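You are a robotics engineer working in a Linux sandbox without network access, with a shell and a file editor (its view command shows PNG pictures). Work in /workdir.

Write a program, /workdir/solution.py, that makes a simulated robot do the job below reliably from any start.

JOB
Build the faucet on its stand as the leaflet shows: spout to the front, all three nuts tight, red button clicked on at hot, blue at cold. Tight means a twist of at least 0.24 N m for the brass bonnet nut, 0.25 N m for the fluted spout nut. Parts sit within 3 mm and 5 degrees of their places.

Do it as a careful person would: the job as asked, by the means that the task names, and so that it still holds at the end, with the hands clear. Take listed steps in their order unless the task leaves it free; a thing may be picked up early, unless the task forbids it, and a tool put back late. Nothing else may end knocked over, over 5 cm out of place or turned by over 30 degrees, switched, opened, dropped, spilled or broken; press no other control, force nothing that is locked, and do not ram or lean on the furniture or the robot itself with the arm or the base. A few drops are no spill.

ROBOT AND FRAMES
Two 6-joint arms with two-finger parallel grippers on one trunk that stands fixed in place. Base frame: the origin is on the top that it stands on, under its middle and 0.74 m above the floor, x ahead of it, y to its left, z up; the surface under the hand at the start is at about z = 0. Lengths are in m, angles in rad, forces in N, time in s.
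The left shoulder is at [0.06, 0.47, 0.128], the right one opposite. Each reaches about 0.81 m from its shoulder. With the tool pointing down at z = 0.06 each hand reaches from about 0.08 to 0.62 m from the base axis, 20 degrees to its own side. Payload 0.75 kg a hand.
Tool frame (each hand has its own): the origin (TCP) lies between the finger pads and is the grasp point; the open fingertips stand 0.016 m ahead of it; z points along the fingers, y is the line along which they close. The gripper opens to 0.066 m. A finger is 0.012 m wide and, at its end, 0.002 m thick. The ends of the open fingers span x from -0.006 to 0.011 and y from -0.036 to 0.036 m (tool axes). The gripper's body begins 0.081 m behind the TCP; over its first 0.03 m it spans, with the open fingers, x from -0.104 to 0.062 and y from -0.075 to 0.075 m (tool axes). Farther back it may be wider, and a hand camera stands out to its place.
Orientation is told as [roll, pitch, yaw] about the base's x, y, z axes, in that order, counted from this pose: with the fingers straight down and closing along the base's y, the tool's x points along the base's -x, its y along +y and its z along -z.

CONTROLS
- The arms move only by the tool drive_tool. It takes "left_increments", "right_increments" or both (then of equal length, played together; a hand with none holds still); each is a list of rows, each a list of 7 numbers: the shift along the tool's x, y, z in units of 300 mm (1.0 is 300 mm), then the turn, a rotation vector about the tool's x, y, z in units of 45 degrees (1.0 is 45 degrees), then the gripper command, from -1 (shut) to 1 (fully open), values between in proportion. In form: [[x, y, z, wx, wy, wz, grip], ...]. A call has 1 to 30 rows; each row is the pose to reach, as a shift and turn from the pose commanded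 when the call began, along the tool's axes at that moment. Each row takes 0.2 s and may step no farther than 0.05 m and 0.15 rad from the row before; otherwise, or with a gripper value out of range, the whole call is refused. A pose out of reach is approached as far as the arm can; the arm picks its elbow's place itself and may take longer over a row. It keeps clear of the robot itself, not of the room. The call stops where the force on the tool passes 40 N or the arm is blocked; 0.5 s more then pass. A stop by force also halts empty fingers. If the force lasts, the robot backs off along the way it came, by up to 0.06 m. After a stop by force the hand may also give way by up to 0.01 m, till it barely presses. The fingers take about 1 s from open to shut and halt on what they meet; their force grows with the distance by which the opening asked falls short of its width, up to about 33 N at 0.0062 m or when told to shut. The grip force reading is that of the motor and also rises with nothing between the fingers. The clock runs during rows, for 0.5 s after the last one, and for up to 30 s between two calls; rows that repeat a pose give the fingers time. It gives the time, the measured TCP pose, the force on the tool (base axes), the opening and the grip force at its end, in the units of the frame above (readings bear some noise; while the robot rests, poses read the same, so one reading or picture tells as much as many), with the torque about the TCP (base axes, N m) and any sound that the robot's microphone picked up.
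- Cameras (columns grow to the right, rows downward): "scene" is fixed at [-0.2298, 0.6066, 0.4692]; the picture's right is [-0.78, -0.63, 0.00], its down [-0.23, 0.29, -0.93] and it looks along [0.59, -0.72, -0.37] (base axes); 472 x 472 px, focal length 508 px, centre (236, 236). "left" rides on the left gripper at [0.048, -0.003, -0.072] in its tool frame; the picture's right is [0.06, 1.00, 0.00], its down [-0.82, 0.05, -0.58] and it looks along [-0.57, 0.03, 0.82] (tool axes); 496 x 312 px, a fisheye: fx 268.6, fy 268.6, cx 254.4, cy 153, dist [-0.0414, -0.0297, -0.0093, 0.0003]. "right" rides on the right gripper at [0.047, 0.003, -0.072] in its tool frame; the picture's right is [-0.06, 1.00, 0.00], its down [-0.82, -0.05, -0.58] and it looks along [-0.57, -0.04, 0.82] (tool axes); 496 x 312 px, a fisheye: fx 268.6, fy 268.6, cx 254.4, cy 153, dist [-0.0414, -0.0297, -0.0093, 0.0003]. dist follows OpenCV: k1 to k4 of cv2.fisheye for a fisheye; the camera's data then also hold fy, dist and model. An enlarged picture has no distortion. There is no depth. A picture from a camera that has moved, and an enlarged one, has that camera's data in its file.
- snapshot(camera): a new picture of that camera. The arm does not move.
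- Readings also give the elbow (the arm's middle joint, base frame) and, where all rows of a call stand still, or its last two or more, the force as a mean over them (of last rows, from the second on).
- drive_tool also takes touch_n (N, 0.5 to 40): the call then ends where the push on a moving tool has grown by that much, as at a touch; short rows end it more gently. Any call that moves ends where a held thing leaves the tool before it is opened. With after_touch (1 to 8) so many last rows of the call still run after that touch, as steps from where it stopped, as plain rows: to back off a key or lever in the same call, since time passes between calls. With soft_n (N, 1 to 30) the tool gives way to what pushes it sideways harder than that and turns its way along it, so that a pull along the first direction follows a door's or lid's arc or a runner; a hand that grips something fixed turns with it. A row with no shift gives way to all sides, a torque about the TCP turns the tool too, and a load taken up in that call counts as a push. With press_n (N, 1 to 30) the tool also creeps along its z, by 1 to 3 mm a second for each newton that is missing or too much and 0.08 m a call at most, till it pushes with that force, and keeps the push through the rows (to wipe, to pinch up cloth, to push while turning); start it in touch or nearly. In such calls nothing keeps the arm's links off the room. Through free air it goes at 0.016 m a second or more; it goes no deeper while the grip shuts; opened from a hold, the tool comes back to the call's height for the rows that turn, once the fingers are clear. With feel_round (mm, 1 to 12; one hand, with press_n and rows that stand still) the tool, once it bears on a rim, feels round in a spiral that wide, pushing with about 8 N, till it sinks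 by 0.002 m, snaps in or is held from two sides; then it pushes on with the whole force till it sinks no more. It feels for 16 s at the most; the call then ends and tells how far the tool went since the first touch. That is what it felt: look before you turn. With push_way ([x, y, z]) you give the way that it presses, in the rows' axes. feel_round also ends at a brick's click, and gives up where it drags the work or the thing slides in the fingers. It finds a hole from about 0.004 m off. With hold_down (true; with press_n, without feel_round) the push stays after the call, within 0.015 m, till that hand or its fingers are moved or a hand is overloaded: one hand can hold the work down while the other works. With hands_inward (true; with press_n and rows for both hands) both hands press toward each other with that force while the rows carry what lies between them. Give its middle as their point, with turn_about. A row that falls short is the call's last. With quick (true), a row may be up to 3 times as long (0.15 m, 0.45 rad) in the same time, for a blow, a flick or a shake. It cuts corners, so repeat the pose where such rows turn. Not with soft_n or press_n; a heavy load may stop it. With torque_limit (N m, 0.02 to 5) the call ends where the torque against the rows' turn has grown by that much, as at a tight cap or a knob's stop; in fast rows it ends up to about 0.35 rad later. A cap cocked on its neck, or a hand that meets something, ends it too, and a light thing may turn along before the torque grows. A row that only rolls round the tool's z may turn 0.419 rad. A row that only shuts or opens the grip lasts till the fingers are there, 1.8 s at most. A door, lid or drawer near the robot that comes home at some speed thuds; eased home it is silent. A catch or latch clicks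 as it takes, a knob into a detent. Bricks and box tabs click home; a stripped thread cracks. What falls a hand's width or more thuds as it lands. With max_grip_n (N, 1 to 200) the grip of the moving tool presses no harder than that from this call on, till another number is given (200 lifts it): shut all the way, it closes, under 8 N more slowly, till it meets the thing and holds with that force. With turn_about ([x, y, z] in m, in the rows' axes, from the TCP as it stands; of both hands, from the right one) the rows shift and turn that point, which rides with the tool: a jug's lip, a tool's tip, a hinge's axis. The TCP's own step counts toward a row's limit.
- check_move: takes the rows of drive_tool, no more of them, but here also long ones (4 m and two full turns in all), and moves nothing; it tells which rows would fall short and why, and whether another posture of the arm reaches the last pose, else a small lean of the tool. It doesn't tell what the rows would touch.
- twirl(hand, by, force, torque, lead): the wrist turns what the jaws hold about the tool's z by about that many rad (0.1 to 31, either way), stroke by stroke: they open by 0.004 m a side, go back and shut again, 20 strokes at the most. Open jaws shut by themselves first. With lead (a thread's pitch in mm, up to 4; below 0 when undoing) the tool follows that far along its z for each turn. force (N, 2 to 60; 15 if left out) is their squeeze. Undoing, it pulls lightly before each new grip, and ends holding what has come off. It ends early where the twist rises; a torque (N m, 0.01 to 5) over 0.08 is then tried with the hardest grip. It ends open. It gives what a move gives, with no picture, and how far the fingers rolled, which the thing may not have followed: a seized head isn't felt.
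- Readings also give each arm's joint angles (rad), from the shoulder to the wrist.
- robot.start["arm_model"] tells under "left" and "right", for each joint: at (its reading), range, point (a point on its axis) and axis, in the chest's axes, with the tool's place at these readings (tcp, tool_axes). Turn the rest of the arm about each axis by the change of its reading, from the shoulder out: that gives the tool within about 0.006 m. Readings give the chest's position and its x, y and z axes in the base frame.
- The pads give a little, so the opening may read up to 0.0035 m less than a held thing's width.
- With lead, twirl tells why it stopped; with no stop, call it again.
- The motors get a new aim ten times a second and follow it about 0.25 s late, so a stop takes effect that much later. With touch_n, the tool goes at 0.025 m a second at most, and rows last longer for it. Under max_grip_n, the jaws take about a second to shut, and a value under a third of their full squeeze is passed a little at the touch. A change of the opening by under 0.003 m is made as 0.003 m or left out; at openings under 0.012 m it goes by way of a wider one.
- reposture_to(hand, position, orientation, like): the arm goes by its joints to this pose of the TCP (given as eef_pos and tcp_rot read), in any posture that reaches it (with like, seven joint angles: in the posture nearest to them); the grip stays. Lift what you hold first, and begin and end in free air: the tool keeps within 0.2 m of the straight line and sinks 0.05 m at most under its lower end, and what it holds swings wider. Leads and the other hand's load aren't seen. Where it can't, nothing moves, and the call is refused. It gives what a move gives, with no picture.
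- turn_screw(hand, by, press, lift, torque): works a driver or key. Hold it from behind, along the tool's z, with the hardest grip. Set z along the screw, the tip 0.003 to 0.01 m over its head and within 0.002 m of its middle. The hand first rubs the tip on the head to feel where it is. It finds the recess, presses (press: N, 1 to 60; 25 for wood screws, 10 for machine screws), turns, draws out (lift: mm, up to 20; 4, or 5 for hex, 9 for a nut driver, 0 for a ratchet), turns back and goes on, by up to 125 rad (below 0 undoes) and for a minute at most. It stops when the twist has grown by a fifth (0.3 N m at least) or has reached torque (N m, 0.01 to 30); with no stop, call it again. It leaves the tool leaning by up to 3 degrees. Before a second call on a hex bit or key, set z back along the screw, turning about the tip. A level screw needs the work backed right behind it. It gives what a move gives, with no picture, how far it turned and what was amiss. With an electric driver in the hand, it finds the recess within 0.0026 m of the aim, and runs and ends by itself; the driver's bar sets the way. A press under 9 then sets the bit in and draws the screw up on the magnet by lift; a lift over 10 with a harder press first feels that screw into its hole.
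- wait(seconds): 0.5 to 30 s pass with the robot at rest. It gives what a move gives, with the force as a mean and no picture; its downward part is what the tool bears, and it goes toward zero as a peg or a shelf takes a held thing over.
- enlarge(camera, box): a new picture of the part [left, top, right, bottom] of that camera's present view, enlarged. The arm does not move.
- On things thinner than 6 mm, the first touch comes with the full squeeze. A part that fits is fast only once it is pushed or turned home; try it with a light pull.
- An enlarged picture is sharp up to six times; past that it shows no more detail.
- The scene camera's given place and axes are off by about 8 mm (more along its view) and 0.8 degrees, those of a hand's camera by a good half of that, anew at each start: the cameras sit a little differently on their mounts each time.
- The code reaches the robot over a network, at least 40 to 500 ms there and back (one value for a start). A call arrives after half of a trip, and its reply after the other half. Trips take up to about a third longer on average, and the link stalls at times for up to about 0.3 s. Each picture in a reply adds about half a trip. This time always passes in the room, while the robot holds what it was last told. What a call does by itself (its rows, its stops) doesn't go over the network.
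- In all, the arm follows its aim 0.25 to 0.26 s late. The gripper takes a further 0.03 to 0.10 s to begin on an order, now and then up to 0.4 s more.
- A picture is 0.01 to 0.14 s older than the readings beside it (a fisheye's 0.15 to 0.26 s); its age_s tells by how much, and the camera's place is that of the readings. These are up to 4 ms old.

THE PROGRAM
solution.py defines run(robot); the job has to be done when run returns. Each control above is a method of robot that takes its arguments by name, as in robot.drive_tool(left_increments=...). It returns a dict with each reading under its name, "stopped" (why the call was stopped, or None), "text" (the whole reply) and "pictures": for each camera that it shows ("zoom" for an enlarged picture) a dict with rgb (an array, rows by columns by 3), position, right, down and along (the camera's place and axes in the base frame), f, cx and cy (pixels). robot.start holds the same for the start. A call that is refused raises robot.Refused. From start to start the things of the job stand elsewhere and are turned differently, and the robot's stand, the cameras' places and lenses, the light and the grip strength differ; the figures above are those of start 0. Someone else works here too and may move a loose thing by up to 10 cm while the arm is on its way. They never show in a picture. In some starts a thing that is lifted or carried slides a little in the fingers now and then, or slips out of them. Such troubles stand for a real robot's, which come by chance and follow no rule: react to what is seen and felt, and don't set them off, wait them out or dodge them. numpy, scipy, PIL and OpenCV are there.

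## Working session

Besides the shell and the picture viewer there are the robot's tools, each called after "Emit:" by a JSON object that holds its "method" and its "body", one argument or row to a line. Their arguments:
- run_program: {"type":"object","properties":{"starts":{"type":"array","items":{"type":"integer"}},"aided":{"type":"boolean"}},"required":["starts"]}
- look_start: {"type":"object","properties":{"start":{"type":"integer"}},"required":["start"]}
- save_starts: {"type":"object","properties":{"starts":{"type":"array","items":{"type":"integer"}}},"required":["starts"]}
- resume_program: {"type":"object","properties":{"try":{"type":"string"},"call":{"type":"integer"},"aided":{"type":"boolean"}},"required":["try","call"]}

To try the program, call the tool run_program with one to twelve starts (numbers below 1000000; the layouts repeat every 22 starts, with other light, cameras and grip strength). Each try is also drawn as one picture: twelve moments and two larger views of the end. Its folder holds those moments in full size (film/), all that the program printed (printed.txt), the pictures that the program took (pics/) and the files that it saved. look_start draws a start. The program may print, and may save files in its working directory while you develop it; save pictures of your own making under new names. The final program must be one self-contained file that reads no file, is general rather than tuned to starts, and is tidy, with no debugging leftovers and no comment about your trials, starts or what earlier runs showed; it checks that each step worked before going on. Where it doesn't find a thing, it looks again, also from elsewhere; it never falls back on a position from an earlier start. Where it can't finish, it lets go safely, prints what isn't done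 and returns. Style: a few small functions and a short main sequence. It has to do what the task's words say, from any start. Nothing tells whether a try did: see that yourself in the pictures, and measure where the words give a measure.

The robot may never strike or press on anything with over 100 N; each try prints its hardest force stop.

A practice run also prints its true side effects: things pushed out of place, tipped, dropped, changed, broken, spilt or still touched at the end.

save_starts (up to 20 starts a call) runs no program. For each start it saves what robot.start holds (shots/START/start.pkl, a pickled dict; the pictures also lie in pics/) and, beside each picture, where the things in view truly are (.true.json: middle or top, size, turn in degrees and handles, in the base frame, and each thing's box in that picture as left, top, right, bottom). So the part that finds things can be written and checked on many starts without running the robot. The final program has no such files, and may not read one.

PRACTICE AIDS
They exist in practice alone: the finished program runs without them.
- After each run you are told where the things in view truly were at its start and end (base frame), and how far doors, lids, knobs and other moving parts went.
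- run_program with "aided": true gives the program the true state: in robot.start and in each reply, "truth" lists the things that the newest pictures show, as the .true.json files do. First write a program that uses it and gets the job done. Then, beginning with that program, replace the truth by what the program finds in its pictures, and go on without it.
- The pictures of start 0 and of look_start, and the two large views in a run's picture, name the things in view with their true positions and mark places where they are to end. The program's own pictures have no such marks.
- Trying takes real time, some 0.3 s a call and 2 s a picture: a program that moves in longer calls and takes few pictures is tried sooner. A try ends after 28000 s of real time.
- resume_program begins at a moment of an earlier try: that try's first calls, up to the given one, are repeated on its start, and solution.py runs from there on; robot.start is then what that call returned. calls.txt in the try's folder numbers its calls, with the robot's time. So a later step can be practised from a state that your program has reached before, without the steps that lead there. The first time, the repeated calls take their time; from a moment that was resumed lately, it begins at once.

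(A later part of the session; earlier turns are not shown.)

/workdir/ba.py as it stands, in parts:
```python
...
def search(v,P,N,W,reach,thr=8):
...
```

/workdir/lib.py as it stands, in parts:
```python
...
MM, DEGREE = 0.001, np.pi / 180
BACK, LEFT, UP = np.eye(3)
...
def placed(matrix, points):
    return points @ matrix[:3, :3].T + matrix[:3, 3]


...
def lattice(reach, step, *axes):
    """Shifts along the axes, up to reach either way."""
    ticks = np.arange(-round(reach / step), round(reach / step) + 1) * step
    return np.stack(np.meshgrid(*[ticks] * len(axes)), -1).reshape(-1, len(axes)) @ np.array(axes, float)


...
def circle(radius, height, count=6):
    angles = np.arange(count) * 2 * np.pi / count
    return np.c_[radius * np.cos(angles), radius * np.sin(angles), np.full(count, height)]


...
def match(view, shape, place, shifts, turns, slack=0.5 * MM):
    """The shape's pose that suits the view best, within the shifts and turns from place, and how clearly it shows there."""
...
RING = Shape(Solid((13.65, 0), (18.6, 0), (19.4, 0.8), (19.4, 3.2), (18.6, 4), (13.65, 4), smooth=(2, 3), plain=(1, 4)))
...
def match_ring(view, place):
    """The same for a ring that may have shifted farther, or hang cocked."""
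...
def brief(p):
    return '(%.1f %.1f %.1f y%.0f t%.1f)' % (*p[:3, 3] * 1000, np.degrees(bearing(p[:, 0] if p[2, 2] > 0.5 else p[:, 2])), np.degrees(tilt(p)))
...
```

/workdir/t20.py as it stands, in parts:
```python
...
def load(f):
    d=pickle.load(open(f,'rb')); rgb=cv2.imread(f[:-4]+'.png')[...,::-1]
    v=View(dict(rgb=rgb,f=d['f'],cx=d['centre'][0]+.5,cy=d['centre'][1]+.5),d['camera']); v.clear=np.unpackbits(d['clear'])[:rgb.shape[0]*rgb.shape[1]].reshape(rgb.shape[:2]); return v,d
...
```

```bash
cd /workdir && cat src/h_steps.py; cat mk.sh; cat dev.py; cat full.py; cat x7.py
```

```text
# ---------------------------------------------------------------- the leaflet's steps

@dataclass(frozen=True)
class Step:
    """A part goes on the post at y. Heights are those of its foot (mm): it meets the post at rim, is carried down to stop
    or within slack of it, and pushed (N) to its seat, where it may click. A nut is then screwed down by its thread.
    A part that a nut will drag round is set ahead of its yaw."""
    kind: Kind
    y: float
    rim: float
    stop: float
    slack: float
    seat: float
    push: float = 4
    thread: float = 0
    clicks: bool = False
    yaws: tuple = tuple(range(0, 360, 15))
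    ahead: float = 0

    def place(self, height, yaw=0):
        return upright(0, self.y, height * MM, yaw * DEGREE)


STEPS = (Step(deck_plate, MIDDLE, 118, 42.5, 8, 42.5, yaws=(0, 180)),
         *(Step(cartridge, y, 76, 58, 6, 52, push=32) for y in (COLD, HOT)),
         *(Step(gasket, y, 123.3, 86, 15, 78.6, push=32) for y in (HOT, COLD)),
         *(Step(bonnet_nut, y, 104, 70, 8, 70, thread=7) for y in (COLD, HOT)),
         Step(diverter, MIDDLE, 118.5, 97, 8, 92),
         Step(seal_ring, MIDDLE, 119, 117.5, 4, 56),
         Step(spout, MIDDLE, 118.5, 60, 8, 60, yaws=(180,), ahead=8),
         Step(seal_ring, MIDDLE, 119, 117.5, 4, 102),
         Step(spout_nut, MIDDLE, 119, 112.3, 4, 112.3, thread=6.3),
         *(Step(dome, y, 89.5, 56, 8, 56) for y in (COLD, HOT)),
         *(Step(handle, y, 121.5, 94, 8, 94, push=12, yaws=(0, 90, 180, 270)) for y in (HOT, COLD)),
         Step(red_button, HOT, 122, 115.3, 3.5, 114, push=32, clicks=True),
         Step(blue_button, COLD, 122, 115.3, 3.5, 114, push=32, clicks=True))
MAY_TURN = {spout_nut: spout, handle: handle, blue_button: handle}


def headroom(bench, step):
    """How far above its stop a part has to come in over the post."""
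    return bench.top(step.place(0)) + (9 - step.stop) * MM


def fetch(bench, step):
    """Takes up a part for the step, by way of a free place where it lies askew or where one grip or one hand will not do."""
    if not any(part.kind is step.kind for part in bench.loose):
        survey(bench, step.kind)
    kind, seat, relaid = step.kind, step.place(step.seat), False
    part = min((part for part in bench.loose if part.kind is kind), key=lambda part: np.linalg.norm(gap(part.place, seat)[:2]))
    goals = [(0, step.place(step.stop, yaw + step.ahead)) for yaw in step.yaws]
    for attempt in range(8):
        askew, grip = kind not in (spout, seal_ring) and 0.05 < tilt(part.place) < 1, kind.grip
        if kind is seal_ring and (attempt > 2 or tilt(part.place) > 0.15 or part.place[2, 3] < BOARD_TOP + 4 * MM):
            grip = FREE_RING
        carry = None if askew else plan(bench, part, grip, goals, headroom(bench, step), np.inf if relaid else GRAZING)
        if carry and pick_up(bench, carry):
            return carry
        if not carry:
            relay = None if relaid and not askew else plan(bench, part, kind.carry or grip, free_places(bench, part, seat), 30 * MM)
            if not relay:
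                raise Trouble(f'the {kind.name} cannot be reached')
            if pick_up(bench, relay):
                part, relaid = lay_down(bench, relay.hand, relay.goal), True
    raise Trouble(f'the {kind.name} does not come along')


def put_on(bench, carry, step):
    """Sets the held part on its post; returns it as it was let go."""
    hand, above, bench.near_post = carry.hand, headroom(bench, step), True
    bench.travel(hand, raised(carry.goal, above) @ invert(hand.load.place))
    hand.locate()
    check_grip(hand, look=True)
    aim = carry.goal @ invert(hand.load.place)
    aim = nudged(aim, OFFSET)  #D
    hand.settle(raised(aim, above - 3 * MM), 0.6 * MM)
    lower(hand, find_way_on(hand, aim, (step.rim - step.stop) * MM), step.push, step.slack * MM)
    return let_go(hand)


def hangs_cocked(bench, step):
    """Whether a ring has caught on the top of its post; it then counts as loose."""
    ring = Part(seal_ring, step.place(step.rim - 4.5))
    hand, _ = come_over(bench, ring, seal_ring.grip)
    place, clarity = sight(hand, ring, lattice(2 * MM, 0.5 * MM, BACK, LEFT), 0)
    if clarity > 0.8 and tilt(place) > 16 * DEGREE and np.linalg.norm(gap(ring.place, place)[:3]) < 4 * MM:
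        bench.loose.append(Part(seal_ring, place))
        return True
    return False


def sits(bench, part, step, snaps):
    """Presses a part home; tells whether it is on its post at all. One that clicks is pressed until more than so many snaps were heard."""
    for spin in (0, 90, 45, 135):
        if step.kind is seal_ring and hangs_cocked(bench, step):
            return False
        clicked = step.clicks and bench.snaps > snaps
        proud = press_on(bench, part, 4 if clicked else step.push, step.thread * MM, spin) / MM
        if proud < -1.9 - step.thread:
            return False
        if proud < 2 and (not step.clicks or bench.snaps > snaps or spin == 135):
            return True
    raise Trouble(f'the {part.kind.name} does not go home')


def mount(bench, part, step):
    """Fetches a part and brings it to its seat."""
    snaps = bench.snaps
    left = put_on(bench, fetch(bench, step), step).place
    part.place = step.place(step.seat, bearing(left[:, 0]) / DEGREE)
    if (step.stop > step.seat or abs(left[2, 3] - part.place[2, 3]) > 1.5 * MM) and not sits(bench, part, step, snaps):
        raise Trouble(f'the {part.kind.name} is not on its post')


def do_step(bench, step):
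    """Fits one part; after a mishap it frees the hand, finds out where the part has got to, and goes on from there."""
    part, snaps, bench.near_post = Part(step.kind, step.place(step.seat, step.yaws[0])), bench.snaps, False
    for attempt in range(9):
        try:
            if attempt:
                bench.near_post &= free_hand(bench) is None
                bench.loose = [other for other in bench.loose if other.kind is not step.kind]
            afresh = not (bench.near_post and sits(bench, part, step, snaps))
            if afresh:
                mount(bench, part, step)
            if step.thread:
                tighten(bench, part, (step.seat - step.thread) * MM, brisk=4 * afresh)
            bench.fitted.append(part)
            return
        except Trouble as trouble:
            print(f'{trouble}; trying again')
            log('  TROUBLE', trouble)  #D
    raise Trouble(f'the {step.kind.name} could not be fitted')


def set_straight(bench, part, step):
    """Turns a fitted part until it shows in line with the stand. A spout that is turned the way in which its nut comes undone
    is taken a little farther, and the nut is tightened again."""
    for _ in range(7):
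        try:
            angle = skew(bench, part, step.yaws)
            if abs(angle) < min(2.8 * DEGREE, 3.5 * MM / part.kind.shape.size):
                return
            undoing = part.kind is spout and angle < 0
            swing(bench, part, undoing * 3 * DEGREE - angle)
            if undoing:
                tighten(bench, bench.fitted[-1], bench.fitted[-1].place[2, 3])
        except Trouble as trouble:
            print(f'{trouble}; trying again')
            log('  TROUBLE', trouble)  #D
            open_hand(bench.busy)
    raise Trouble(f'the {part.kind.name} cannot be set straight')


def assemble(bench):
    find_stand(bench)
    calibrate(bench)
    for step in STEPS:
        checkpoint(bench, step)  #D
        do_step(bench, step)
        for part, earlier in zip(bench.fitted, STEPS):
            if part.kind is MAY_TURN.get(step.kind):
                set_straight(bench, part, earlier)


def run(robot):
    robot = Spy(robot)  #D
    bench = Bench(robot)
    try:
        assemble(bench)
        print('The faucet is built.')
    except (Trouble, robot.Refused) as trouble:
        print(f'Stopped: {trouble}. Not fitted:', ', '.join(step.kind.name for step in STEPS[len(bench.fitted):]) or 'nothing')
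        with suppress(Trouble, robot.Refused):
            free_hand(bench)
    with suppress(Trouble, robot.Refused):
        bench.park()
#!/bin/bash
# usage: mk.sh [experiment.py]   dev build;  mk.sh final  strips the lines marked #D
cd /workdir; cat src/[a-z]_*.py dev.py > lib.py
if [ "$1" = final ]; then cat src/[a-z]_*.py | grep -v '#D$' > solution.py; else cat lib.py "$@" > solution.py; fi; python3 -m py_compile solution.py


# ---- development aids
import pickle, time, os, resource
np.set_printoptions(precision=2, suppress=True, linewidth=200)
_LOG = open('dev.log', 'w') if __name__ != 'lib' else None
def log(*a):
    print(*a, file=_LOG, flush=True)
_N = [0]
def keep(view, tag, **kw):
    _N[0] += 1
    name = 'k%03d_%s' % (_N[0], tag.replace(' ', ''))
    cv2.imwrite(name + '.png', view.rgb[..., ::-1].astype(np.uint8))
    pickle.dump(dict(f=view.f, centre=view.centre, camera=view.camera, clear=np.packbits(view.clear), **kw), open(name + '.pkl', 'wb'))
    return name
def mm(step):
    return np.r_[step[:3] * 1000, np.degrees(step[3:])].round(1)
def brief(p):
    return '(%.1f %.1f %.1f y%.0f t%.1f)' % (*p[:3, 3] * 1000, np.degrees(bearing(p[:, 0] if p[2, 2] > 0.5 else p[:, 2])), np.degrees(tilt(p)))
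def brieft(p):
    return '(%.1f %.1f %.1f h%.0f l%.0f)' % (*p[:3, 3] * 1000, np.degrees(bearing(-p[:, 0])), 180 - np.degrees(tilt(p)))

class Spy:
    """Counts calls, logs texts."""
    def __init__(self, robot, n=0):
        self._r, self.n, self.start, self.Refused, self.truth, self.x0 = robot, n, robot.start, robot.Refused, robot.start.get('truth'), None
    def __getattr__(self, name):
        f = getattr(self._r, name)
        def call(**kw):
            r = f(**kw); self.n += 1
            if r.get('truth'): self.truth = r['truth']
            extra = [l for l in r['text'].split('\n') if not l.startswith(('time', 'left_', 'right_', 'chest', 'truth', 'stops so far', 'left joints allow', 'right joints allow')) and name != 'enlarge']
            if extra: log('   #%d %s:' % (self.n, name), ' | '.join(extra)[:400])
            return r
        return call
def draw(view, shape, place):
    cam = invert(place) @ view.camera
    px = view.pixels(shape.outline(cam[:3, 3])[0], cam)
    im = np.ascontiguousarray(view.rgb.astype(np.uint8)[..., ::-1])
    for p in px[view.shows(px)]: cv2.circle(im, tuple(int(t) for t in np.round(p * 8)), 8, (0, 255, 0), -1, cv2.LINE_AA, 3)
    return im
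def keep_fit(view, tag, shape, place, **kw):
    name = keep(view, tag, place=place, **kw); cv2.imwrite('o' + name[1:] + '.jpg', draw(view, shape, place)[::-1, ::-1]); return name[:4]

_NAMES = {'deck plate': 'plate', 'seal ring': 'seal ring', 'red button': 'red', 'blue button': 'blue', 'spout': 'swing', 'spout nut': 'spout nut', 'bonnet nut': 'bonnet'}
def truth(robot, tag, place):
    """The true pose of the nearest such thing, relative to place."""
    if not getattr(robot, 'truth', None): return ''
    name = tag.split(' ', 1)[1]
    things = robot.truth['things'] if isinstance(robot.truth, dict) else robot.truth
    for t in things:
        if 'plate' in t['name'] and robot.x0 is None: robot.x0 = 0.289 if t['centre'][0] < 0.46 else 0.389
    if robot.x0 is None: return ''
    c = [t for t in things if _NAMES.get(name, name) in t['name']]
    if not c: return 'TRUE none'
    k = next(k for k in KINDS if k.name == name)
    mid = placed(place, (k.shape.cloud.min(0) + k.shape.cloud.max(0)) / 2)
    t = min(c, key=lambda t: np.linalg.norm(np.array(t['centre']) - [robot.x0, -0.08, 0] - mid))
    return 'TRUE d%s z%.0f y%.0f t%.0f' % (((np.array(t['centre']) - [robot.x0, -0.08, 0] - mid) * 1000).round(1), t['foot_top_z'][0] * 1000, t['yaw'] + 90, t['tilt'])

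def checkpoint(bench, step):
    i = next(i for i, s in enumerate(STEPS) if s is step); robot = bench.hands[0].robot
    log('== STEP %d %s y=%.0f call %d t=%.0f %s cpu %.0f rss %.0f' % (i, step.kind.name, step.y * 1000, robot.n, max(h.reply['time'] for h in bench.hands), time.strftime('%H:%M:%S'), time.process_time(), resource.getrusage(0).ru_maxrss / 1024))
    parts = lambda ps: [(p.kind.name, p.place) for p in ps]
    hands = [{k: ({a: b for a, b in v.items() if a != 'pictures'} if k == 'reply' else v) for k, v in h.__dict__.items() if k not in ('robot', 'chain', 'grip')} for h in bench.hands]
    pickle.dump(dict(hands=hands, chains=[h.chain.__dict__ for h in bench.hands], loose=parts(bench.loose), fitted=parts(bench.fitted), clutter=bench.clutter.astype(np.float16), busy=bench.busy and bench.busy.side, n=robot.n, x0=robot.x0), open('cp%02d.pkl' % i, 'wb'))

def restore(robot, path):
    d = pickle.load(open(path, 'rb')); robot = Spy(robot, d['n']); robot.x0 = d['x0']
    bench = Bench.__new__(Bench); hands = []
    for hd, cd in zip(d['hands'], d['chains']):
        h = Hand.__new__(Hand); h.__dict__.update(hd); h.grip = None; h.robot = robot; h.chain = Chain.__new__(Chain); h.chain.__dict__.update(cd); hands.append(h)
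    kinds = {k.name: k for k in KINDS}
    bench.hands, bench.clutter = tuple(hands), d['clutter'].astype(float)
    bench.loose, bench.fitted = ([Part(kinds[n], p) for n, p in d[key]] for key in ('loose', 'fitted'))
    bench.busy = next((h for h in hands if h.side == d['busy']), None)
    return bench

_TRACE = open('trace.log', 'w') if __name__ != 'lib' else None
_RAW = open('raw.pkl', 'wb') if __name__ != 'lib' else None
def trace_call(h, batch):
    t = h.tool
    print('#%d %s rows %d' % (h.robot.n, h.side[0], len(batch)), brieft(t), 'F', h.force.round(0), 'w %.1f/%.1f' % (h.width / MM, h.opening / MM), 'lag', ((batch[-1] - h.angles) * 1000).round(0), 'bias', (h.bias * 1000).round(0), 'dq', ((h.angles - getattr(h, '_q', h.angles)) * 1000).round(0), file=_TRACE, flush=True)
    pickle.dump(dict(n=h.robot.n, side=h.side, before=getattr(h, '_q', h.angles), order0=h.order, batch=np.array(batch), angles=h.angles, force=h.force, bias=h.bias, load=h.load and h.load.kind.name, stopped=h.reply['stopped']), _RAW); _RAW.flush()
    h._q = h.angles

def resume(path, first, last):
    def run(robot):
        bench = restore(robot, '/workdir/runs/%s/cp%02d.pkl' % (path, first))
        for step in STEPS[first:last + 1]:
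            checkpoint(bench, step); do_step(bench, step)
            for part, earlier in zip(bench.fitted, STEPS):
                if part.kind is MAY_TURN.get(step.kind): set_straight(bench, part, earlier)
        bench.park()
    return run

# surveys of parallel tries take turns, to keep within this machine's memory
import fcntl, ctypes
_init, _clutter = Survey.__init__, Survey.clutter
def _locked_init(self, views):
    self._lock = open('/tmp/survey%d.lock' % (os.getpid() % 2), 'w'); fcntl.flock(self._lock, fcntl.LOCK_EX); _init(self, views)
def _locked_clutter(self):
    out = _clutter(self)
    for v in self.views: v.grains.clear()
    self.tones = None; ctypes.CDLL('libc.so.6').malloc_trim(0); self._lock.close()
    return out
Survey.__init__, Survey.clutter = _locked_init, _locked_clutter

OFFSET, PEEK = np.zeros(6), False
def true_of(robot, name, near):
    things = robot.truth['things'] if isinstance(robot.truth, dict) else robot.truth
    c = [t for t in things if name in t['name']]
    if not c: return None
    t = min(c, key=lambda t: np.linalg.norm(np.array(t['centre']) - [robot.x0, -0.08, 0] - near))
    return ((np.array(t['centre']) - [robot.x0, -0.08, 0] - near * [1, 1, 0]) * 1000).round(1), 'yaw', t['yaw'], 'tilt', t['tilt']
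def peek(hand, part):
    if not PEEK or not hand.robot.truth or part.kind is not seal_ring: return
    at = part.place[:3, 3] * [1, 1, 0] + 0.115 * UP
    log('   peek', keep(hand.close_up(at + RING.cloud, 8 * MM), 'peek')[:4], true_of(hand.robot, 'ring', at), brieft(hand.tool))

# dev: the real program, but it gives up early when a step takes too many calls
import traceback
STEP_CALLS, ALL_CALLS = 420, 2000
_checkpoint, _mark = checkpoint, [0]
def checkpoint(bench, step):
    _mark[0] = bench.hands[0].robot.n; _checkpoint(bench, step)
_trace_call = trace_call
def trace_call(h, batch):
    _trace_call(h, batch)
    if h.robot.n - _mark[0] > STEP_CALLS or h.robot.n > ALL_CALLS: raise SystemError('too many calls')
_run = run
def run(robot):
    try:
        _run(robot)
    except Exception as e:
        log('  CRASH', traceback.format_exc()[-1500:]); print('CRASH', repr(e))
    log('== END', time.strftime('%H:%M:%S'))

import traceback
_put_on, _count = put_on, [0]
def put_on(bench, carry, step):
    global OFFSET
    k = int(os.getcwd().split('start')[-1]); OFFSET = np.zeros(6)
    if step.kind is seal_ring:
        _count[0] += 1
        a = k * 1.1 + _count[0] * 2.3
        if _count[0] % 10 <= 2: OFFSET = (2.0 + 0.3 * (k % 3)) * MM * np.r_[np.cos(a), np.sin(a), 0, 0, 0, 0]
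        log('== put', _count[0], mm(OFFSET)[:2])
    return _put_on(bench, carry, step)
_trace_call = trace_call
def trace_call(h, batch):
    _trace_call(h, batch)
    if h.robot.n > 750: raise SystemError('too many calls')
def run(robot):
    robot = Spy(robot); bench = Bench(robot); find_stand(bench); calibrate(bench)
    robot.x0 = 0.289 if bench.hands[0].kit[0, 3] < 0.34 else 0.389
    try:
        do_step(bench, STEPS[7])
        for n, step in enumerate([replace(STEPS[8], seat=42.5), replace(STEPS[8], seat=46.5)]):
            _count[0] = 10 * n; checkpoint(bench, STEPS[8 + 2 * n]); do_step(bench, step); log('== DONE')
    except Exception as t:
        log('GAVE UP', traceback.format_exc()[-600:])
```

```bash
cd /workdir && rm -rf src_bak7 && cp -r src src_bak7 && cat ed.py t20.py t28.py t30.py t4.py | cut -c1-220; nproc; free -g; grep -h "pre seal ring" runs/062_start*/dev.log | awk '{for(i=1;i<=NF;i++) if($i ~ /^t[0-9]+$/ && substr($i,2)+0>35) print}' | cut -c1-200 | head -30
```

```text
import re
def sub(path, old, new):
    path = 'src/' + next(f for f in __import__('os').listdir('src') if f[0] == path) if len(path) == 1 else path
    s = open(path).read()
    assert s.count(old) == 1, (path, old, s.count(old))
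    open(path, 'w').write(s.replace(old, new))
def fun(path, name, new):
    """Replaces a whole function or method."""
    path = 'src/' + next(f for f in __import__('os').listdir('src') if f[0] == path)
    s = open(path).read()
    m = list(re.finditer(r'^( *)def %s\(' % name, s, re.M)); assert len(m) == 1, (name, len(m)); m = m[0]
    e = re.compile(r'\n+(?= {0,%d}\S)' % len(m[1])).search(s, m.end())
    open(path, 'w').write(s[:m.start()] + new.strip('\n') + (s[e.start():] if e else '\n'))
# where the post shows in the picture of the held ring
import sys,glob,re,pickle; from lib import *
import lib; lib.log=lambda *a:None
def load(f):
    d=pickle.load(open(f,'rb')); rgb=cv2.imread(f[:-4]+'.png')[...,::-1]
    v=View(dict(rgb=rgb,f=d['f'],cx=d['centre'][0]+.5,cy=d['centre'][1]+.5),d['camera']); v.clear=np.unpackbits(d['clear'])[:rgb.shape[0]*rgb.shape[1]].reshape(rgb.shape[:2]); return v,d
TOP=Shape(Solid((0,60),(13,60),(13,73.7),(12,76.7),(7.4,76.7),(7.4,60),smooth=[2],plain=[1,5]))
def mask(v,place):
    for a in range(24):
        pts=np.array([[r*np.cos(t),r*np.sin(t),z] for t in np.array([a,a+1])*np.pi/12 for r in (12.8,20.3) for z in (-.3,4.3)])*MM
        cv2.fillConvexPoly(v.clear,cv2.convexHull(v.pixels(placed(place,pts)).round().astype(np.int32)),0)
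ims=[];rows=[]
if __name__=='__main__':
  for d in sorted(glob.glob('runs/06[01]_start*')+glob.glob('runs/059_start*')):
    L=open(d+'/dev.log').read().split('\n')
    for i,l in enumerate(L):
        m=re.search(r'held seal ring (k\d+) \((\S+) (\S+) (\S+) .*TRUE d\[([^\]]*)\]',l)
        if not m or not 130<float(m[4])<145 or abs(float(m[2]))>6: continue
        dt=np.array(m[5].split(),float)
        post=None
        for l2 in L[i+1:i+9]:
            m2=re.search(r'pre seal ring (k\d+) \((\S+) (\S+) (\S+) .*TRUE d\[([^\]]*)\] z(\d+) y\S+ t(\d+)',l2)
            if m2:
                if int(m2[7])<4: post=np.array([m2[2],m2[3]],float)+np.array(m2[5].split(),float)[:2]
                v2,_=load(glob.glob(d+'/'+m2[1]+'*.pkl')[0]); p2,c2=match(v2,TOP,upright(0,0,STAND_TOP),lattice(3*MM,.5*MM,BACK,LEFT),np.zeros((1,3)))
                break
        else: continue
        v,dd=load(glob.glob(d+'/'+m[1]+'*.pkl')[0]); mask(v,dd['place'])
        p,c=match(v,TOP,upright(0,0,STAND_TOP),lattice(3*MM,.5*MM,BACK,LEFT),np.zeros((1,3)))
        need=None if post is None else post-dt[:2]
        print(d[5:],m[1],'seen',(p[:2,3]/MM).round(1),'c %.2f'%c,'need',need,'dz',dt[2],'| free',(p2[:2,3]/MM).round(1),'%.2f'%c2)
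        if need is not None: rows.append(np.r_[p[:2,3]/MM,need,dt[2]])
        ims.append(cv2.resize(draw(v,TOP,p)[::-1,::-1],(400,400)))
  R=np.array(rows); print('need',R[:,2:4].mean(0),R[:,2:4].std(0),'resid',(R[:,2:4]-R[:,:2]).mean(0),(R[:,2:4]-R[:,:2]).std(0))
  cv2.imwrite('v/a.png',np.vstack([np.hstack(ims[k:k+4]) for k in (0,4,8)]))
# all ring sightings with truth
import sys,glob,re,pickle,time; from lib import *
from t20 import load
out=[]
for d in sorted(glob.glob('runs/06[01]_start*')+glob.glob('runs/05[0-9]_start*')):
    try: L=open(d+'/dev.log').read().split('\n')
    except: continue
    w=None; posts=[]; rows=[]; tool=None
    for l in L:
        m=re.search(r'shut .* w (\S+) f (\S+)',l)
        if m: w=float(m[1])
        m=re.search(r'(pre|held) seal ring (k\d+) \((\S+) (\S+) (\S+) y\S+ t(\S+)\).* c (\S+) TRUE d\[([^\]]*)\] z(\S+) y\S+ t(\d+)',l)
        if not m: continue
        f=glob.glob(d+'/'+m[2]+'*.pkl')
        if not f: continue
        dd=pickle.load(open(f[0],'rb'))
        if 'guess' not in dd: continue
        p=dd['place']; dt=np.array(m[8].split(),float)
        true=placed(p,2*MM*UP)/MM+dt
        onpost=abs(float(m[3]))<8 and abs(float(m[4]))<8
        if m[1]=='pre' and onpost and int(m[10])<4 and true[2]<110: posts.append(true[:2])
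        rows.append(dict(run=d[5:],k=m[2],f=f[0],tag=m[1],w=w,true=true,tilt=int(m[10]),c=float(m[7]),onpost=onpost,oldtilt=float(m[6]),dt=dt))
    for r in rows: r['post']=np.mean(posts,0) if posts else None
    out+=rows
pickle.dump(out,open('rings.pkl','wb'))
import collections
print(collections.Counter((r['tag'],r['onpost'],r['tilt']>5,r['tag']=='held' and abs(r['dt'][2])>3) for r in out))
for r in out:
    if r['tilt']>5 and not r['onpost'] or r['tag']=='held' and abs(r['dt'][2])>3: print(r['run'],r['k'],r['tag'],r['w'],r['true'].round(0),r['tilt'],'old',r['oldtilt'],r['c'],r['dt'])
import sys,glob,re,pickle,time; from lib import *
from t20 import load
R=pickle.load(open('rings.pkl','rb'))
def fit_ring(view, place):
    across = unit(view.camera[:3, 0] @ place[:3, :3] * [1, 1, 0])
    oval = np.diag([1, 1, 0]) - 2 * np.outer(across, across)
    step, _, share = fit(view, RING.outline, lambda more: invert(nudged(place, more[:6])) @ view.camera,
                         spread([1.5 * MM] * 3, 0.08, 0.08, 1e-4, 0.02), 15, lambda points, more: points + more[6] * points @ oval)
    return nudged(place, step[:6]), share
SH = np.vstack([lattice(7 * MM, MM, BACK, LEFT) + h * MM * UP for h in range(-9, 7, 3)])
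TL = np.vstack([circle(0, 0, 1), circle(0.22, 0, 8), circle(0.45, 0, 12), circle(0.66, 0, 16)])
def sight_ring(view, place, first):
    best = fit_ring(view, first); n=0
    for vector in TL:
        if best[1] > 0.62: break
        n+=1
        start, _ = match(view, RING, pose(place[:3, 3], turn(vector)), SH, np.zeros((1, 3)), slack=0.7*MM)
        best = max(best, fit_ring(view, start), key=lambda f: f[1])
    return best, n
out=[]
for i,r in enumerate(R):
    ordinary = r['tilt']<5 and abs(r['dt'][2])<3
    if ordinary and i%4 or (not ordinary and r['tilt']<5 and r['onpost'] and i%2): continue
    v,dd=load(r['f']); g=dd['guess'].copy(); t0=time.time()
    if r['onpost'] and r['tag']=='pre': g=upright(0,0,114.5*MM)
    p,c=match(v,RING,g,lattice((3 if r['tag']=='held' else 6)*MM,.5*MM,BACK,LEFT),np.zeros((1,3)))
    (q,sh),n=sight_ring(v,g,p)
    e=r['true']-placed(q,2*MM*UP)/MM; t=np.degrees(tilt(q))
    out.append((r,e,t,sh,n))
    bad = abs(e[2])>2.2 or abs(t-r['tilt'])>3 or sh<0.6
    if bad or not ordinary: print(r['run'][1:3]+r['run'][9:],r['k'],r['tag'],'P' if r['onpost'] else '-','z%.0f t%d'%(r['true'][2],r['tilt']),'| sh %.2f t%.0f'%(sh,t),e.round(0),n,'%.1fs'%(time.time()-t0),'BAD'*int(bad),
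print(np.percentile([o[3] for o in out if o[0]['tilt']<5 and abs(o[0]['dt'][2])<3],[0,5,25,50,100]))
import sys, json, glob, pickle, time
import lib
from lib import *
NAME={'plate':deck_plate,'seal ring':seal_ring,'red':red_button,'blue':blue_button,'gasket':gasket,'diverter':diverter,'cartridge':cartridge,'bonnet':bonnet_nut,'dome':dome,'handle':handle,'swing':spout,'spout nut':spout
HOME={deck_plate:[(120,0,12)],seal_ring:[(150,-246,20),(150,-316,20)],red_button:[(92,266,12)],blue_button:[(92,200,12)],gasket:[(-44,252,20.4),(-44,-252,20.4)],diverter:[(96,-250,12)],cartridge:[(-44,196,12),(-44,-196,1
class R: pass
for s in map(int,sys.argv[1:]):
    r=R(); r.start=pickle.load(open('shots/%d/start.pkl'%s,'rb'))
    x0=0.289 if s in (0,1,3,6,8,10,12,13,15,17,18,19) else 0.389
    T={}
    for f in sorted(glob.glob('shots/%d/pics/*.true.json'%s)):
        for t in json.load(open(f))['things']: T[(t['name'],tuple(t['centre']))]=t
    b=Bench(r)
    for h in b.hands: h.kit=pose((x0,-0.08,0))
    for k,homes in HOME.items():
        ts=[t for t in T.values() if any(n in t['name'] and kk is k for n,kk in NAME.items())]
        for hm in homes:
            p=pose(np.array(hm)*MM)
            if k is spout: p=upright(.149,.172,.012)@rests((90,),3,1)[0]
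            else:
                for t in ts:
                    c=np.array(t['centre'])-[x0,-.08,0]
                    if len(homes)==1 or (k is not seal_ring and c[1]*hm[1]>0):
                        p=upright(c[0],c[1],max(t['foot_top_z'][0],0),np.radians(t['yaw']+90))
                        if t['tilt']>80: p=upright(.150,-.286,.012)@rests((150,),90,6.5)[0]
                        elif t['tilt']>3: p=settled(k.shape,p); print('settled',brief(p),t['tilt'],t['foot_top_z'])
            b.loose.append(Part(k,p))
    out=[]
    lib.log=lambda *a: out.append(' '.join(map(str,a)))
    last=[0]
    def pu(bench,c): bench.loose.remove(c.part); last[0]=c.part.kind; return True
    def ld(bench,hand,goal):
        p=Part(last[0],goal); bench.loose.append(p); return p
    lib.pick_up, lib.lay_down = pu, ld
    t0=time.time()
    for st in STEPS:
        try: c=fetch(b,st); b.fitted.append(Part(st.kind,raised(c.goal,(st.seat-st.stop)*MM)))
        except Trouble as e: out.append('  TROUBLE %s'%e)
    print(s,'%.1fs'%(time.time()-t0))
    for l in out:
        w=l.split()
        if len(sys.argv)<4 or 'TROUBLE' in l or float(l.split(' (')[0].split()[-1])>9: print(l)
2
               total        used        free      shared  buff/cache   available
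Mem:               3           0           3           0           0           3
Swap:              0           0           0
   pre seal ring k021 (-0.3 -1.2 115.0 y-3 t36.9) moved [-0.3 -1.2  0.5  2. ] c 0.68 TRUE d[-0.1  0.3 -0.6] z102 y60 t37 slide [-0.   0.7]
   pre seal ring k022 (-0.2 -0.9 114.7 y-3 t36.8) moved [-0.2 -0.9  0.2  2. ] c 0.65 TRUE d[-0.3 -0.  -0.3] z102 y60 t37 slide [-0.   0.7]
   pre seal ring k023 (-0.6 -1.7 115.1 y-3 t36.6) moved [-0.4 -0.8  0.4 -0. ] c 0.54 TRUE d[ 0.1  0.7 -0.7] z102 y60 t37 slide [0.  0.6]
   pre seal ring k025 (-3.4 -5.9 115.0 y-3 t28.0) moved [-3.4 -5.9  0.5 -0.5] c 0.05 TRUE d[-2.1 -2.9  1.3] z97 y57 t67 slide [-0.   0.7]
   pre seal ring k040 (-26.6 -30.5 42.9 y-0 t0.5) moved [-0.6  1.5  0.4 -0. ] c 0.49 TRUE d[ 0.5  0.5 -0.9] z42 y50 t180 slide [-0.1  0.2]
   pre seal ring k042 (-25.8 -30.9 42.7 y10 t0.3) moved [ 0.8 -0.4 -0.2 -0. ] c 0.47 TRUE d[-0.3 -0.1 -0.7] z42 y49 t180 slide [0.1 0.4]
   pre seal ring k044 (-24.8 -31.2 42.8 y20 t0.4) moved [ 1.  -0.3  0.1 -0.1] c 0.44 TRUE d[-0.2  0.2 -0.8] z42 y50 t180 slide [-0.   0.2]
   pre seal ring k048 (0.6 0.0 114.6 y-2 t22.1) moved [0.6 0.  0.1 0.6] c 0.45 TRUE d[-0.2 -0.5 -0.5] z106 y51 t158 slide [-0.   0.6]
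   pre seal ring k049 (0.2 -0.2 114.3 y-1 t21.9) moved [ 0.2 -0.2 -0.2  0.7] c 0.45 TRUE d[ 0.2 -0.3 -0.1] z106 y51 t158 slide [-0.   0.8]
   pre seal ring k050 (0.2 -0.3 114.6 y-1 t21.8) moved [ 0.  -0.1  0.4 -0. ] c 0.57 TRUE d[ 0.2 -0.2 -0.5] z106 y51 t158 slide [-0.1  0.6]
   pre seal ring k052 (1.7 2.4 111.8 y-12 t52.6) moved [ 1.7  2.4 -2.7  0. ] c 0.08 TRUE d[2.2 3.9 6. ] z102 y55 t128 slide [-0.   0.7]
   pre seal ring k053 (1.0 0.1 109.9 y1 t18.3) moved [ 1.   0.1 -4.6  1.2] c 0.04 TRUE d[-7.4 13.  -6.9] z81 y118 t92 slide [-0.   0.5]
   pre seal ring k055 (-1.5 -5.7 116.1 y2 t19.4) moved [-1.5 -5.7  1.6  0.9] c 0.12 TRUE d[-0.3 -2.9  0. ] z93 y51 t63 slide [0.1 0.8]
   pre seal ring k025 (1.3 2.4 114.7 y-8 t39.7) moved [ 1.3  2.4  0.2 -0.8] c 0.39 TRUE d[-0.1 -0.3  0.8] z101 y54 t40 slide [0.1 0.7]
   pre seal ring k026 (1.2 1.8 115.2 y-8 t40.1) moved [-0.  -0.6  0.5  0. ] c 0.52 TRUE d[-0.1  0.3  0.3] z101 y54 t40 slide [0.1 0.4]
   pre seal ring k028 (-0.4 -0.2 111.7 y1 t6.0) moved [-0.4 -0.2 -2.8  1.1] c -0.04 TRUE d[5.4 8.4 3.3] z97 y50 t67 slide [0.1 0.6]
   pre seal ring k043 (25.8 33.0 41.9 y0 t1.5) moved [-0.2 -1.  -0.6  0.1] c -0.11 TRUE d[0.3 0.  0.1] z42 y47 t180 slide [0.5 0.5]
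   pre seal ring k044 (0.4 0.6 109.8 y-0 t13.7) moved [ 0.4  0.6 -4.7  0.5] c 0.11 TRUE d[ 25.8  32.8 -67.7] z42 y47 t180 slide [0.1 0.7]
   pre seal ring k059 (25.0 31.7 45.0 y-0 t6.7) moved [-1.  -2.3  2.5 -0.3] c -0.11 TRUE d[ 0.8  1.2 -2.9] z42 y47 t180 slide [0.5 0.4]
   pre seal ring k060 (0.5 0.7 109.8 y2 t13.0) moved [ 0.5  0.7 -4.7  2.3] c 0.09 TRUE d[ 25.7  32.8 -67.8] z42 y47 t180 slide [0.2 0.7]
   pre seal ring k075 (26.0 33.2 41.9 y0 t5.1) moved [ 0.  -0.8 -0.6  0.2] c -0.18 TRUE d[-0.2 -0.3  0.1] z42 y47 t180 slide [0.4 0.4]
   pre seal ring k076 (0.2 1.0 109.6 y-0 t13.8) moved [ 0.2  1.  -4.9  0.1] c 0.08 TRUE d[ 26.   32.4 -67.6] z42 y47 t180 slide [0.2 0.6]
   pre seal ring k091 (25.4 32.3 43.5 y-1 t5.4) moved [-0.6 -1.7  1.  -1. ] c -0.14 TRUE d[ 0.4  0.6 -1.5] z42 y47 t180 slide [0.4 0.4]
   pre seal ring k092 (0.4 0.7 110.0 y0 t12.1) moved [ 0.4  0.7 -4.5  0.6] c 0.05 TRUE d[ 25.7  32.7 -67.9] z42 y47 t180 slide [0.2 0.6]
   pre seal ring k107 (25.4 32.3 43.3 y0 t5.3) moved [-0.6 -1.7  0.8  0.5] c -0.11 TRUE d[ 0.5  0.6 -1.3] z42 y47 t180 slide [0.4 0.4]
   pre seal ring k108 (0.2 0.3 110.5 y1 t9.3) moved [ 0.2  0.3 -4.   1. ] c 0.07 TRUE d[ 25.8  33.  -68.5] z42 y47 t180 slide [0.1 0.7]
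   pre seal ring k123 (25.4 32.4 43.1 y-0 t4.7) moved [-0.6 -1.6  0.6  0. ] c -0.19 TRUE d[ 0.4  0.6 -1.1] z42 y47 t180 slide [0.4 0.4]
   pre seal ring k026 (0.2 0.6 109.8 y-1 t13.3) moved [ 0.2  0.6 -4.7  0.2] c 0.02 TRUE d[3.  5.8 7.3] z100 y70 t54 slide [0.1 1. ]
   pre seal ring k027 (0.4 0.5 109.9 y-1 t12.5) moved [ 0.4  0.5 -4.6  0. ] c 0.11 TRUE d[-13.2   6.8  -6.9] z81 y149 t89 slide [0.2 1.1]
   pre seal ring k046 (0.9 -3.3 118.6 y7 t48.3) moved [ 0.9 -3.3  4.1  2.6] c 0.60 TRUE d[ 0.7 -0.3 -1. ] z102 y26 t48 slide [0.1 0.8]
```

```bash
cd /workdir && cat > t32.py <<'E'
# rings hanging on the post in 062
import sys,glob,re,pickle,time; from lib import *
import lib
from t20 import load
lib.RING_SHIFTS = np.vstack([lattice(10 * MM, MM, BACK, LEFT) + height * MM * UP for height in range(-9, 7, 3)])
lib.RING_TILTS = np.vstack([circle(0, 0, 1), circle(0.22, 0, 8), circle(0.45, 0, 12), circle(0.66, 0, 16), circle(0.88, 0, 16), circle(1.1, 0, 20)])
n=0
for d in sorted(glob.glob('runs/062_start*')):
    for l in open(d+'/dev.log'):
        m=re.search(r'pre seal ring (k\d+) \((\S+) (\S+) (\S+) y\S+ t(\S+)\).* c (\S+) TRUE d\[([^\]]*)\] z(\S+) y\S+ t(\d+)',l)
        if not m: continue
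        v,dd=load(glob.glob(d+'/'+m[1]+'*.pkl')[0])
        if np.linalg.norm(dd['guess'][:3,3]-[0,0,.1145])>1e-4: continue
        true=placed(dd['place'],2*MM*UP)/MM+np.array(m[7].split(),float); tt=min(int(m[9]),180-int(m[9]))
        hanging=true[2]>100 and np.hypot(*true[:2])<20
        n+=1
        if hanging and tt<40 or not hanging and n%4: continue
        t0=time.time()
        p,_=match(v,RING,dd['guess'],lattice(2*MM,.5*MM,BACK,LEFT),np.zeros((1,3)))
        q,sh=match_ring(v,p)
        print(d[-2:],m[1],'H' if hanging else '-',true.round(0),tt,'| %.2f'%sh,brief(q),(true-placed(q,2*MM*UP)/MM).round(0),'%.0fs'%(time.time()-t0),flush=True)
E
./mk.sh >/dev/null; python3 t32.py
```

```text
59 k025 H [ -5.  -8. 118.] 67 | 0.92 (-3.5 -5.9 116.8 y-120 t66.5) [-1. -0.  0.] 3s
59 k052 H [  3.   5. 119.] 52 | 0.58 (2.4 0.7 112.6 y71 t65.8) [0. 3. 6.] 3s
59 k053 H [ -7.  13. 105.] 88 | 0.30 (15.5 -0.7 118.9 y38 t62.4) [-24.  13. -15.] 3s
60 k055 H [ -2.  -8. 118.] 63 | 0.88 (-1.9 -6.1 117.4 y-112 t62.6) [ 1. -0. -0.] 2s
61 k025 H [  2.   3. 117.] 40 | 0.62 (1.3 2.4 114.7 y-8 t39.7) [-0. -0.  1.] 3s
61 k028 H [  5.   8. 117.] 67 | 0.47 (4.6 5.3 120.4 y52 t62.7) [-1.  1. -4.] 3s
61 k060 - [26. 33. 44.] 0 | 0.38 (0.5 0.7 109.8 y2 t13.0) [ 26.  33. -68.] 3s
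62 k026 H [  3.   6. 119.] 54 | 0.44 (2.2 4.6 118.0 y-8 t52.5) [ 0. -0. -0.] 3s
62 k027 H [-13.   7. 105.] 89 | 0.39 (0.4 0.5 110.0 y-1 t12.4) [-13.   7.  -7.] 3s
62 k046 H [  2.  -5. 119.] 48 | 0.80 (0.9 -3.3 118.6 y7 t48.3) [ 1. -0. -1.] 1s
62 k047 H [  2.  -5. 119.] 48 | 0.34 (0.3 -2.3 116.3 y8 t51.2) [ 1. -1.  1.] 3s
62 k048 H [ -3.  -3. 119.] 45 | 0.81 (-2.1 -2.0 117.3 y-3 t45.2) [ 0. -0.  0.] 2s
62 k049 H [ -4.   0. 119.] 43 | 0.83 (-3.0 -0.5 117.7 y0 t43.6) [ 0.  0. -0.] 1s
62 k050 - [  0. -26. 128.] 85 | 0.80 (11.4 8.4 119.5 y0 t60.9) [-13. -34.   8.] 2s
62 k051 H [  8. -12. 105.] 90 | 0.38 (0.5 0.0 109.8 y-3 t15.5) [  8. -12.  -7.] 3s
62 k066 H [  7. -13. 105.] 90 | 0.34 (-0.3 -0.2 116.4 y-14 t50.4) [  8. -12. -13.] 3s
62 k067 H [  8. -12. 105.] 90 | 0.37 (0.4 -0.3 110.0 y-2 t13.0) [  8. -12.  -7.] 3s
62 k082 H [  8. -12. 105.] 90 | 0.40 (1.6 2.7 111.4 y-15 t50.9) [  7. -13.  -8.] 3s
62 k083 H [  8. -12. 105.] 90 | 0.37 (0.7 0.1 109.7 y-2 t14.7) [  8. -12.  -7.] 3s
62 k098 H [  8. -13. 105.] 90 | 0.38 (1.7 2.6 111.4 y-15 t50.9) [  7. -14.  -8.] 3s
63 k025 H [ -1.   3. 117.] 41 | 0.62 (-0.1 2.7 113.8 y5 t39.8) [-1. -1.  2.] 3s
63 k028 H [  0.   7. 118.] 60 | 0.30 (0.3 0.3 109.4 y0 t12.0) [-0.  7.  7.] 3s
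63 k029 H [-12.   7. 105.] 88 | 0.40 (1.7 2.3 111.8 y-16 t51.7) [-13.   6.  -8.] 3s
63 k048 H [  1.  -4. 118.] 43 | 0.79 (0.4 -2.6 117.4 y0 t43.7) [ 0. -0. -1.] 1s
63 k049 H [  1.  -4. 118.] 43 | 0.74 (0.7 -2.7 117.9 y0 t43.5) [-0. -0. -1.] 1s
63 k050 H [  1.  -4. 118.] 43 | 0.35 (0.3 -1.9 115.9 y6 t48.3) [ 0. -1.  1.] 3s
63 k051 H [ -3.  -3. 116.] 41 | 0.76 (-1.5 -1.8 115.1 y-14 t42.3) [-0. -0. -1.] 2s
63 k054 H [ -7. -10. 115.] 77 | 0.34 (1.8 2.5 111.3 y-15 t51.5) [ -8. -11.   2.] 3s
64 k025 H [ -2.  -3. 117.] 41 | 0.83 (-1.6 -2.0 115.5 y-15 t41.8) [ 1. -0. -0.] 1s
64 k029 H [ -3.  -5. 119.] 53 | 0.86 (-2.8 -3.9 118.3 y-13 t53.7) [ 1.  0. -0.] 0s
64 k053 H [  5.  -1. 119.] 50 | 0.45 (3.9 -0.6 118.4 y-1 t47.9) [-0. -0. -1.] 3s
66 k025 H [  5.  -1. 119.] 50 | 0.32 (0.4 -0.0 110.0 y-1 t15.7) [ 5. -1.  7.] 3s
66 k045 - [-0.  0. 70.] 20 | 0.89 (11.2 2.1 113.5 y-0 t61.8) [-13.  -2. -44.] 2s
67 k022 H [  2.   3. 116.] 40 | 0.31 (2.4 3.4 115.9 y-3 t28.8) [-1. -1. -2.] 3s
67 k023 H [  2.   3. 116.] 41 | 0.71 (0.5 1.5 114.6 y-12 t41.0) [ 1.  0. -0.] 2s
67 k024 H [  2.   3. 116.] 41 | 0.71 (0.7 1.5 114.5 y-12 t41.1) [ 1.  0. -0.] 2s
67 k025 H [  2.   3. 116.] 41 | 0.40 (8.3 15.1 101.1 y-9 t58.8) [ -7. -14.  14.] 3s
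67 k026 H [  2.   3. 116.] 41 | 0.68 (0.6 1.5 114.0 y-12 t41.3) [1. 0. 0.] 3s
67 k027 H [  2.   3. 116.] 41 | 0.30 (0.1 0.5 110.3 y0 t16.1) [2. 3. 4.] 3s
67 k031 H [  4.   9. 117.] 69 | 0.28 (0.4 0.4 110.5 y-1 t15.4) [4. 9. 5.] 3s
67 k078 H [ -9.  -0. 117.] 66 | 0.82 (-6.7 -0.3 117.1 y-177 t65.9) [-1.  0. -1.] 3s
67 k081 - [-12.  17.  61.] 90 | 0.89 (9.6 -8.0 116.8 y0 t61.9) [-23.  25. -57.] 2s
68 k025 H [ -1.   4. 119.] 44 | 0.67 (-0.5 3.8 115.8 y6 t43.8) [ 0. -1.  2.] 3s
68 k043 H [ -7.   9. 115.] 78 | 0.30 (10.1 -11.4 119.9 y40 t59.4) [-19.  21.  -6.] 3s
68 k044 H [ -8.   9. 115.] 79 | 0.28 (-5.9 -0.4 135.2 y134 t67.6) [ -1.   8. -21.] 3s
68 k045 H [-10.   9. 106.] 88 | 0.32 (0.4 0.8 111.5 y-6 t39.6) [-10.   9.  -7.] 3s
68 k047 - [-25.  26.  44.] 0 | 0.36 (9.2 -0.7 98.0 y3 t30.8) [-33.  27. -56.] 3s
68 k094 H [  3.  -2. 116.] 41 | 0.34 (3.1 1.9 109.9 y20 t48.3) [-1. -3.  5.] 3s
68 k095 H [  3.  -2. 116.] 42 | 0.59 (2.4 -1.1 113.8 y10 t42.0) [-1. -0.  1.] 3s
68 k096 H [  3.  -2. 116.] 42 | 0.61 (2.3 -1.0 114.5 y11 t42.5) [-0. -0.  0.] 3s
68 k097 H [  3.  -2. 116.] 42 | 0.59 (2.4 -0.9 114.4 y10 t42.6) [-1. -0.  0.] 3s
68 k098 H [  3.  -2. 116.] 42 | 0.57 (2.7 -1.0 114.5 y10 t42.4) [-1. -0.  0.] 3s
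68 k099 H [  3.  -2. 116.] 42 | 0.59 (2.6 -1.1 114.5 y10 t42.3) [-1. -0.  0.] 3s
68 k100 H [  3.  -2. 116.] 42 | 0.58 (2.3 -1.1 114.8 y10 t42.2) [-1. -0. -0.] 3s
69 k025 H [ -5.  -1. 119.] 52 | 0.72 (-3.7 -1.0 118.3 y-4 t51.9) [ 0.  0. -1.] 1s
69 k047 - [-1.  1. 46.] 6 | 0.31 (0.0 -0.2 111.4 y-1 t6.1) [ -1.   1. -67.] 3s
69 k051 - [-0.  1. 46.] 6 | 0.32 (-0.4 -0.3 111.1 y-1 t7.4) [  1.   1. -67.] 3s
```

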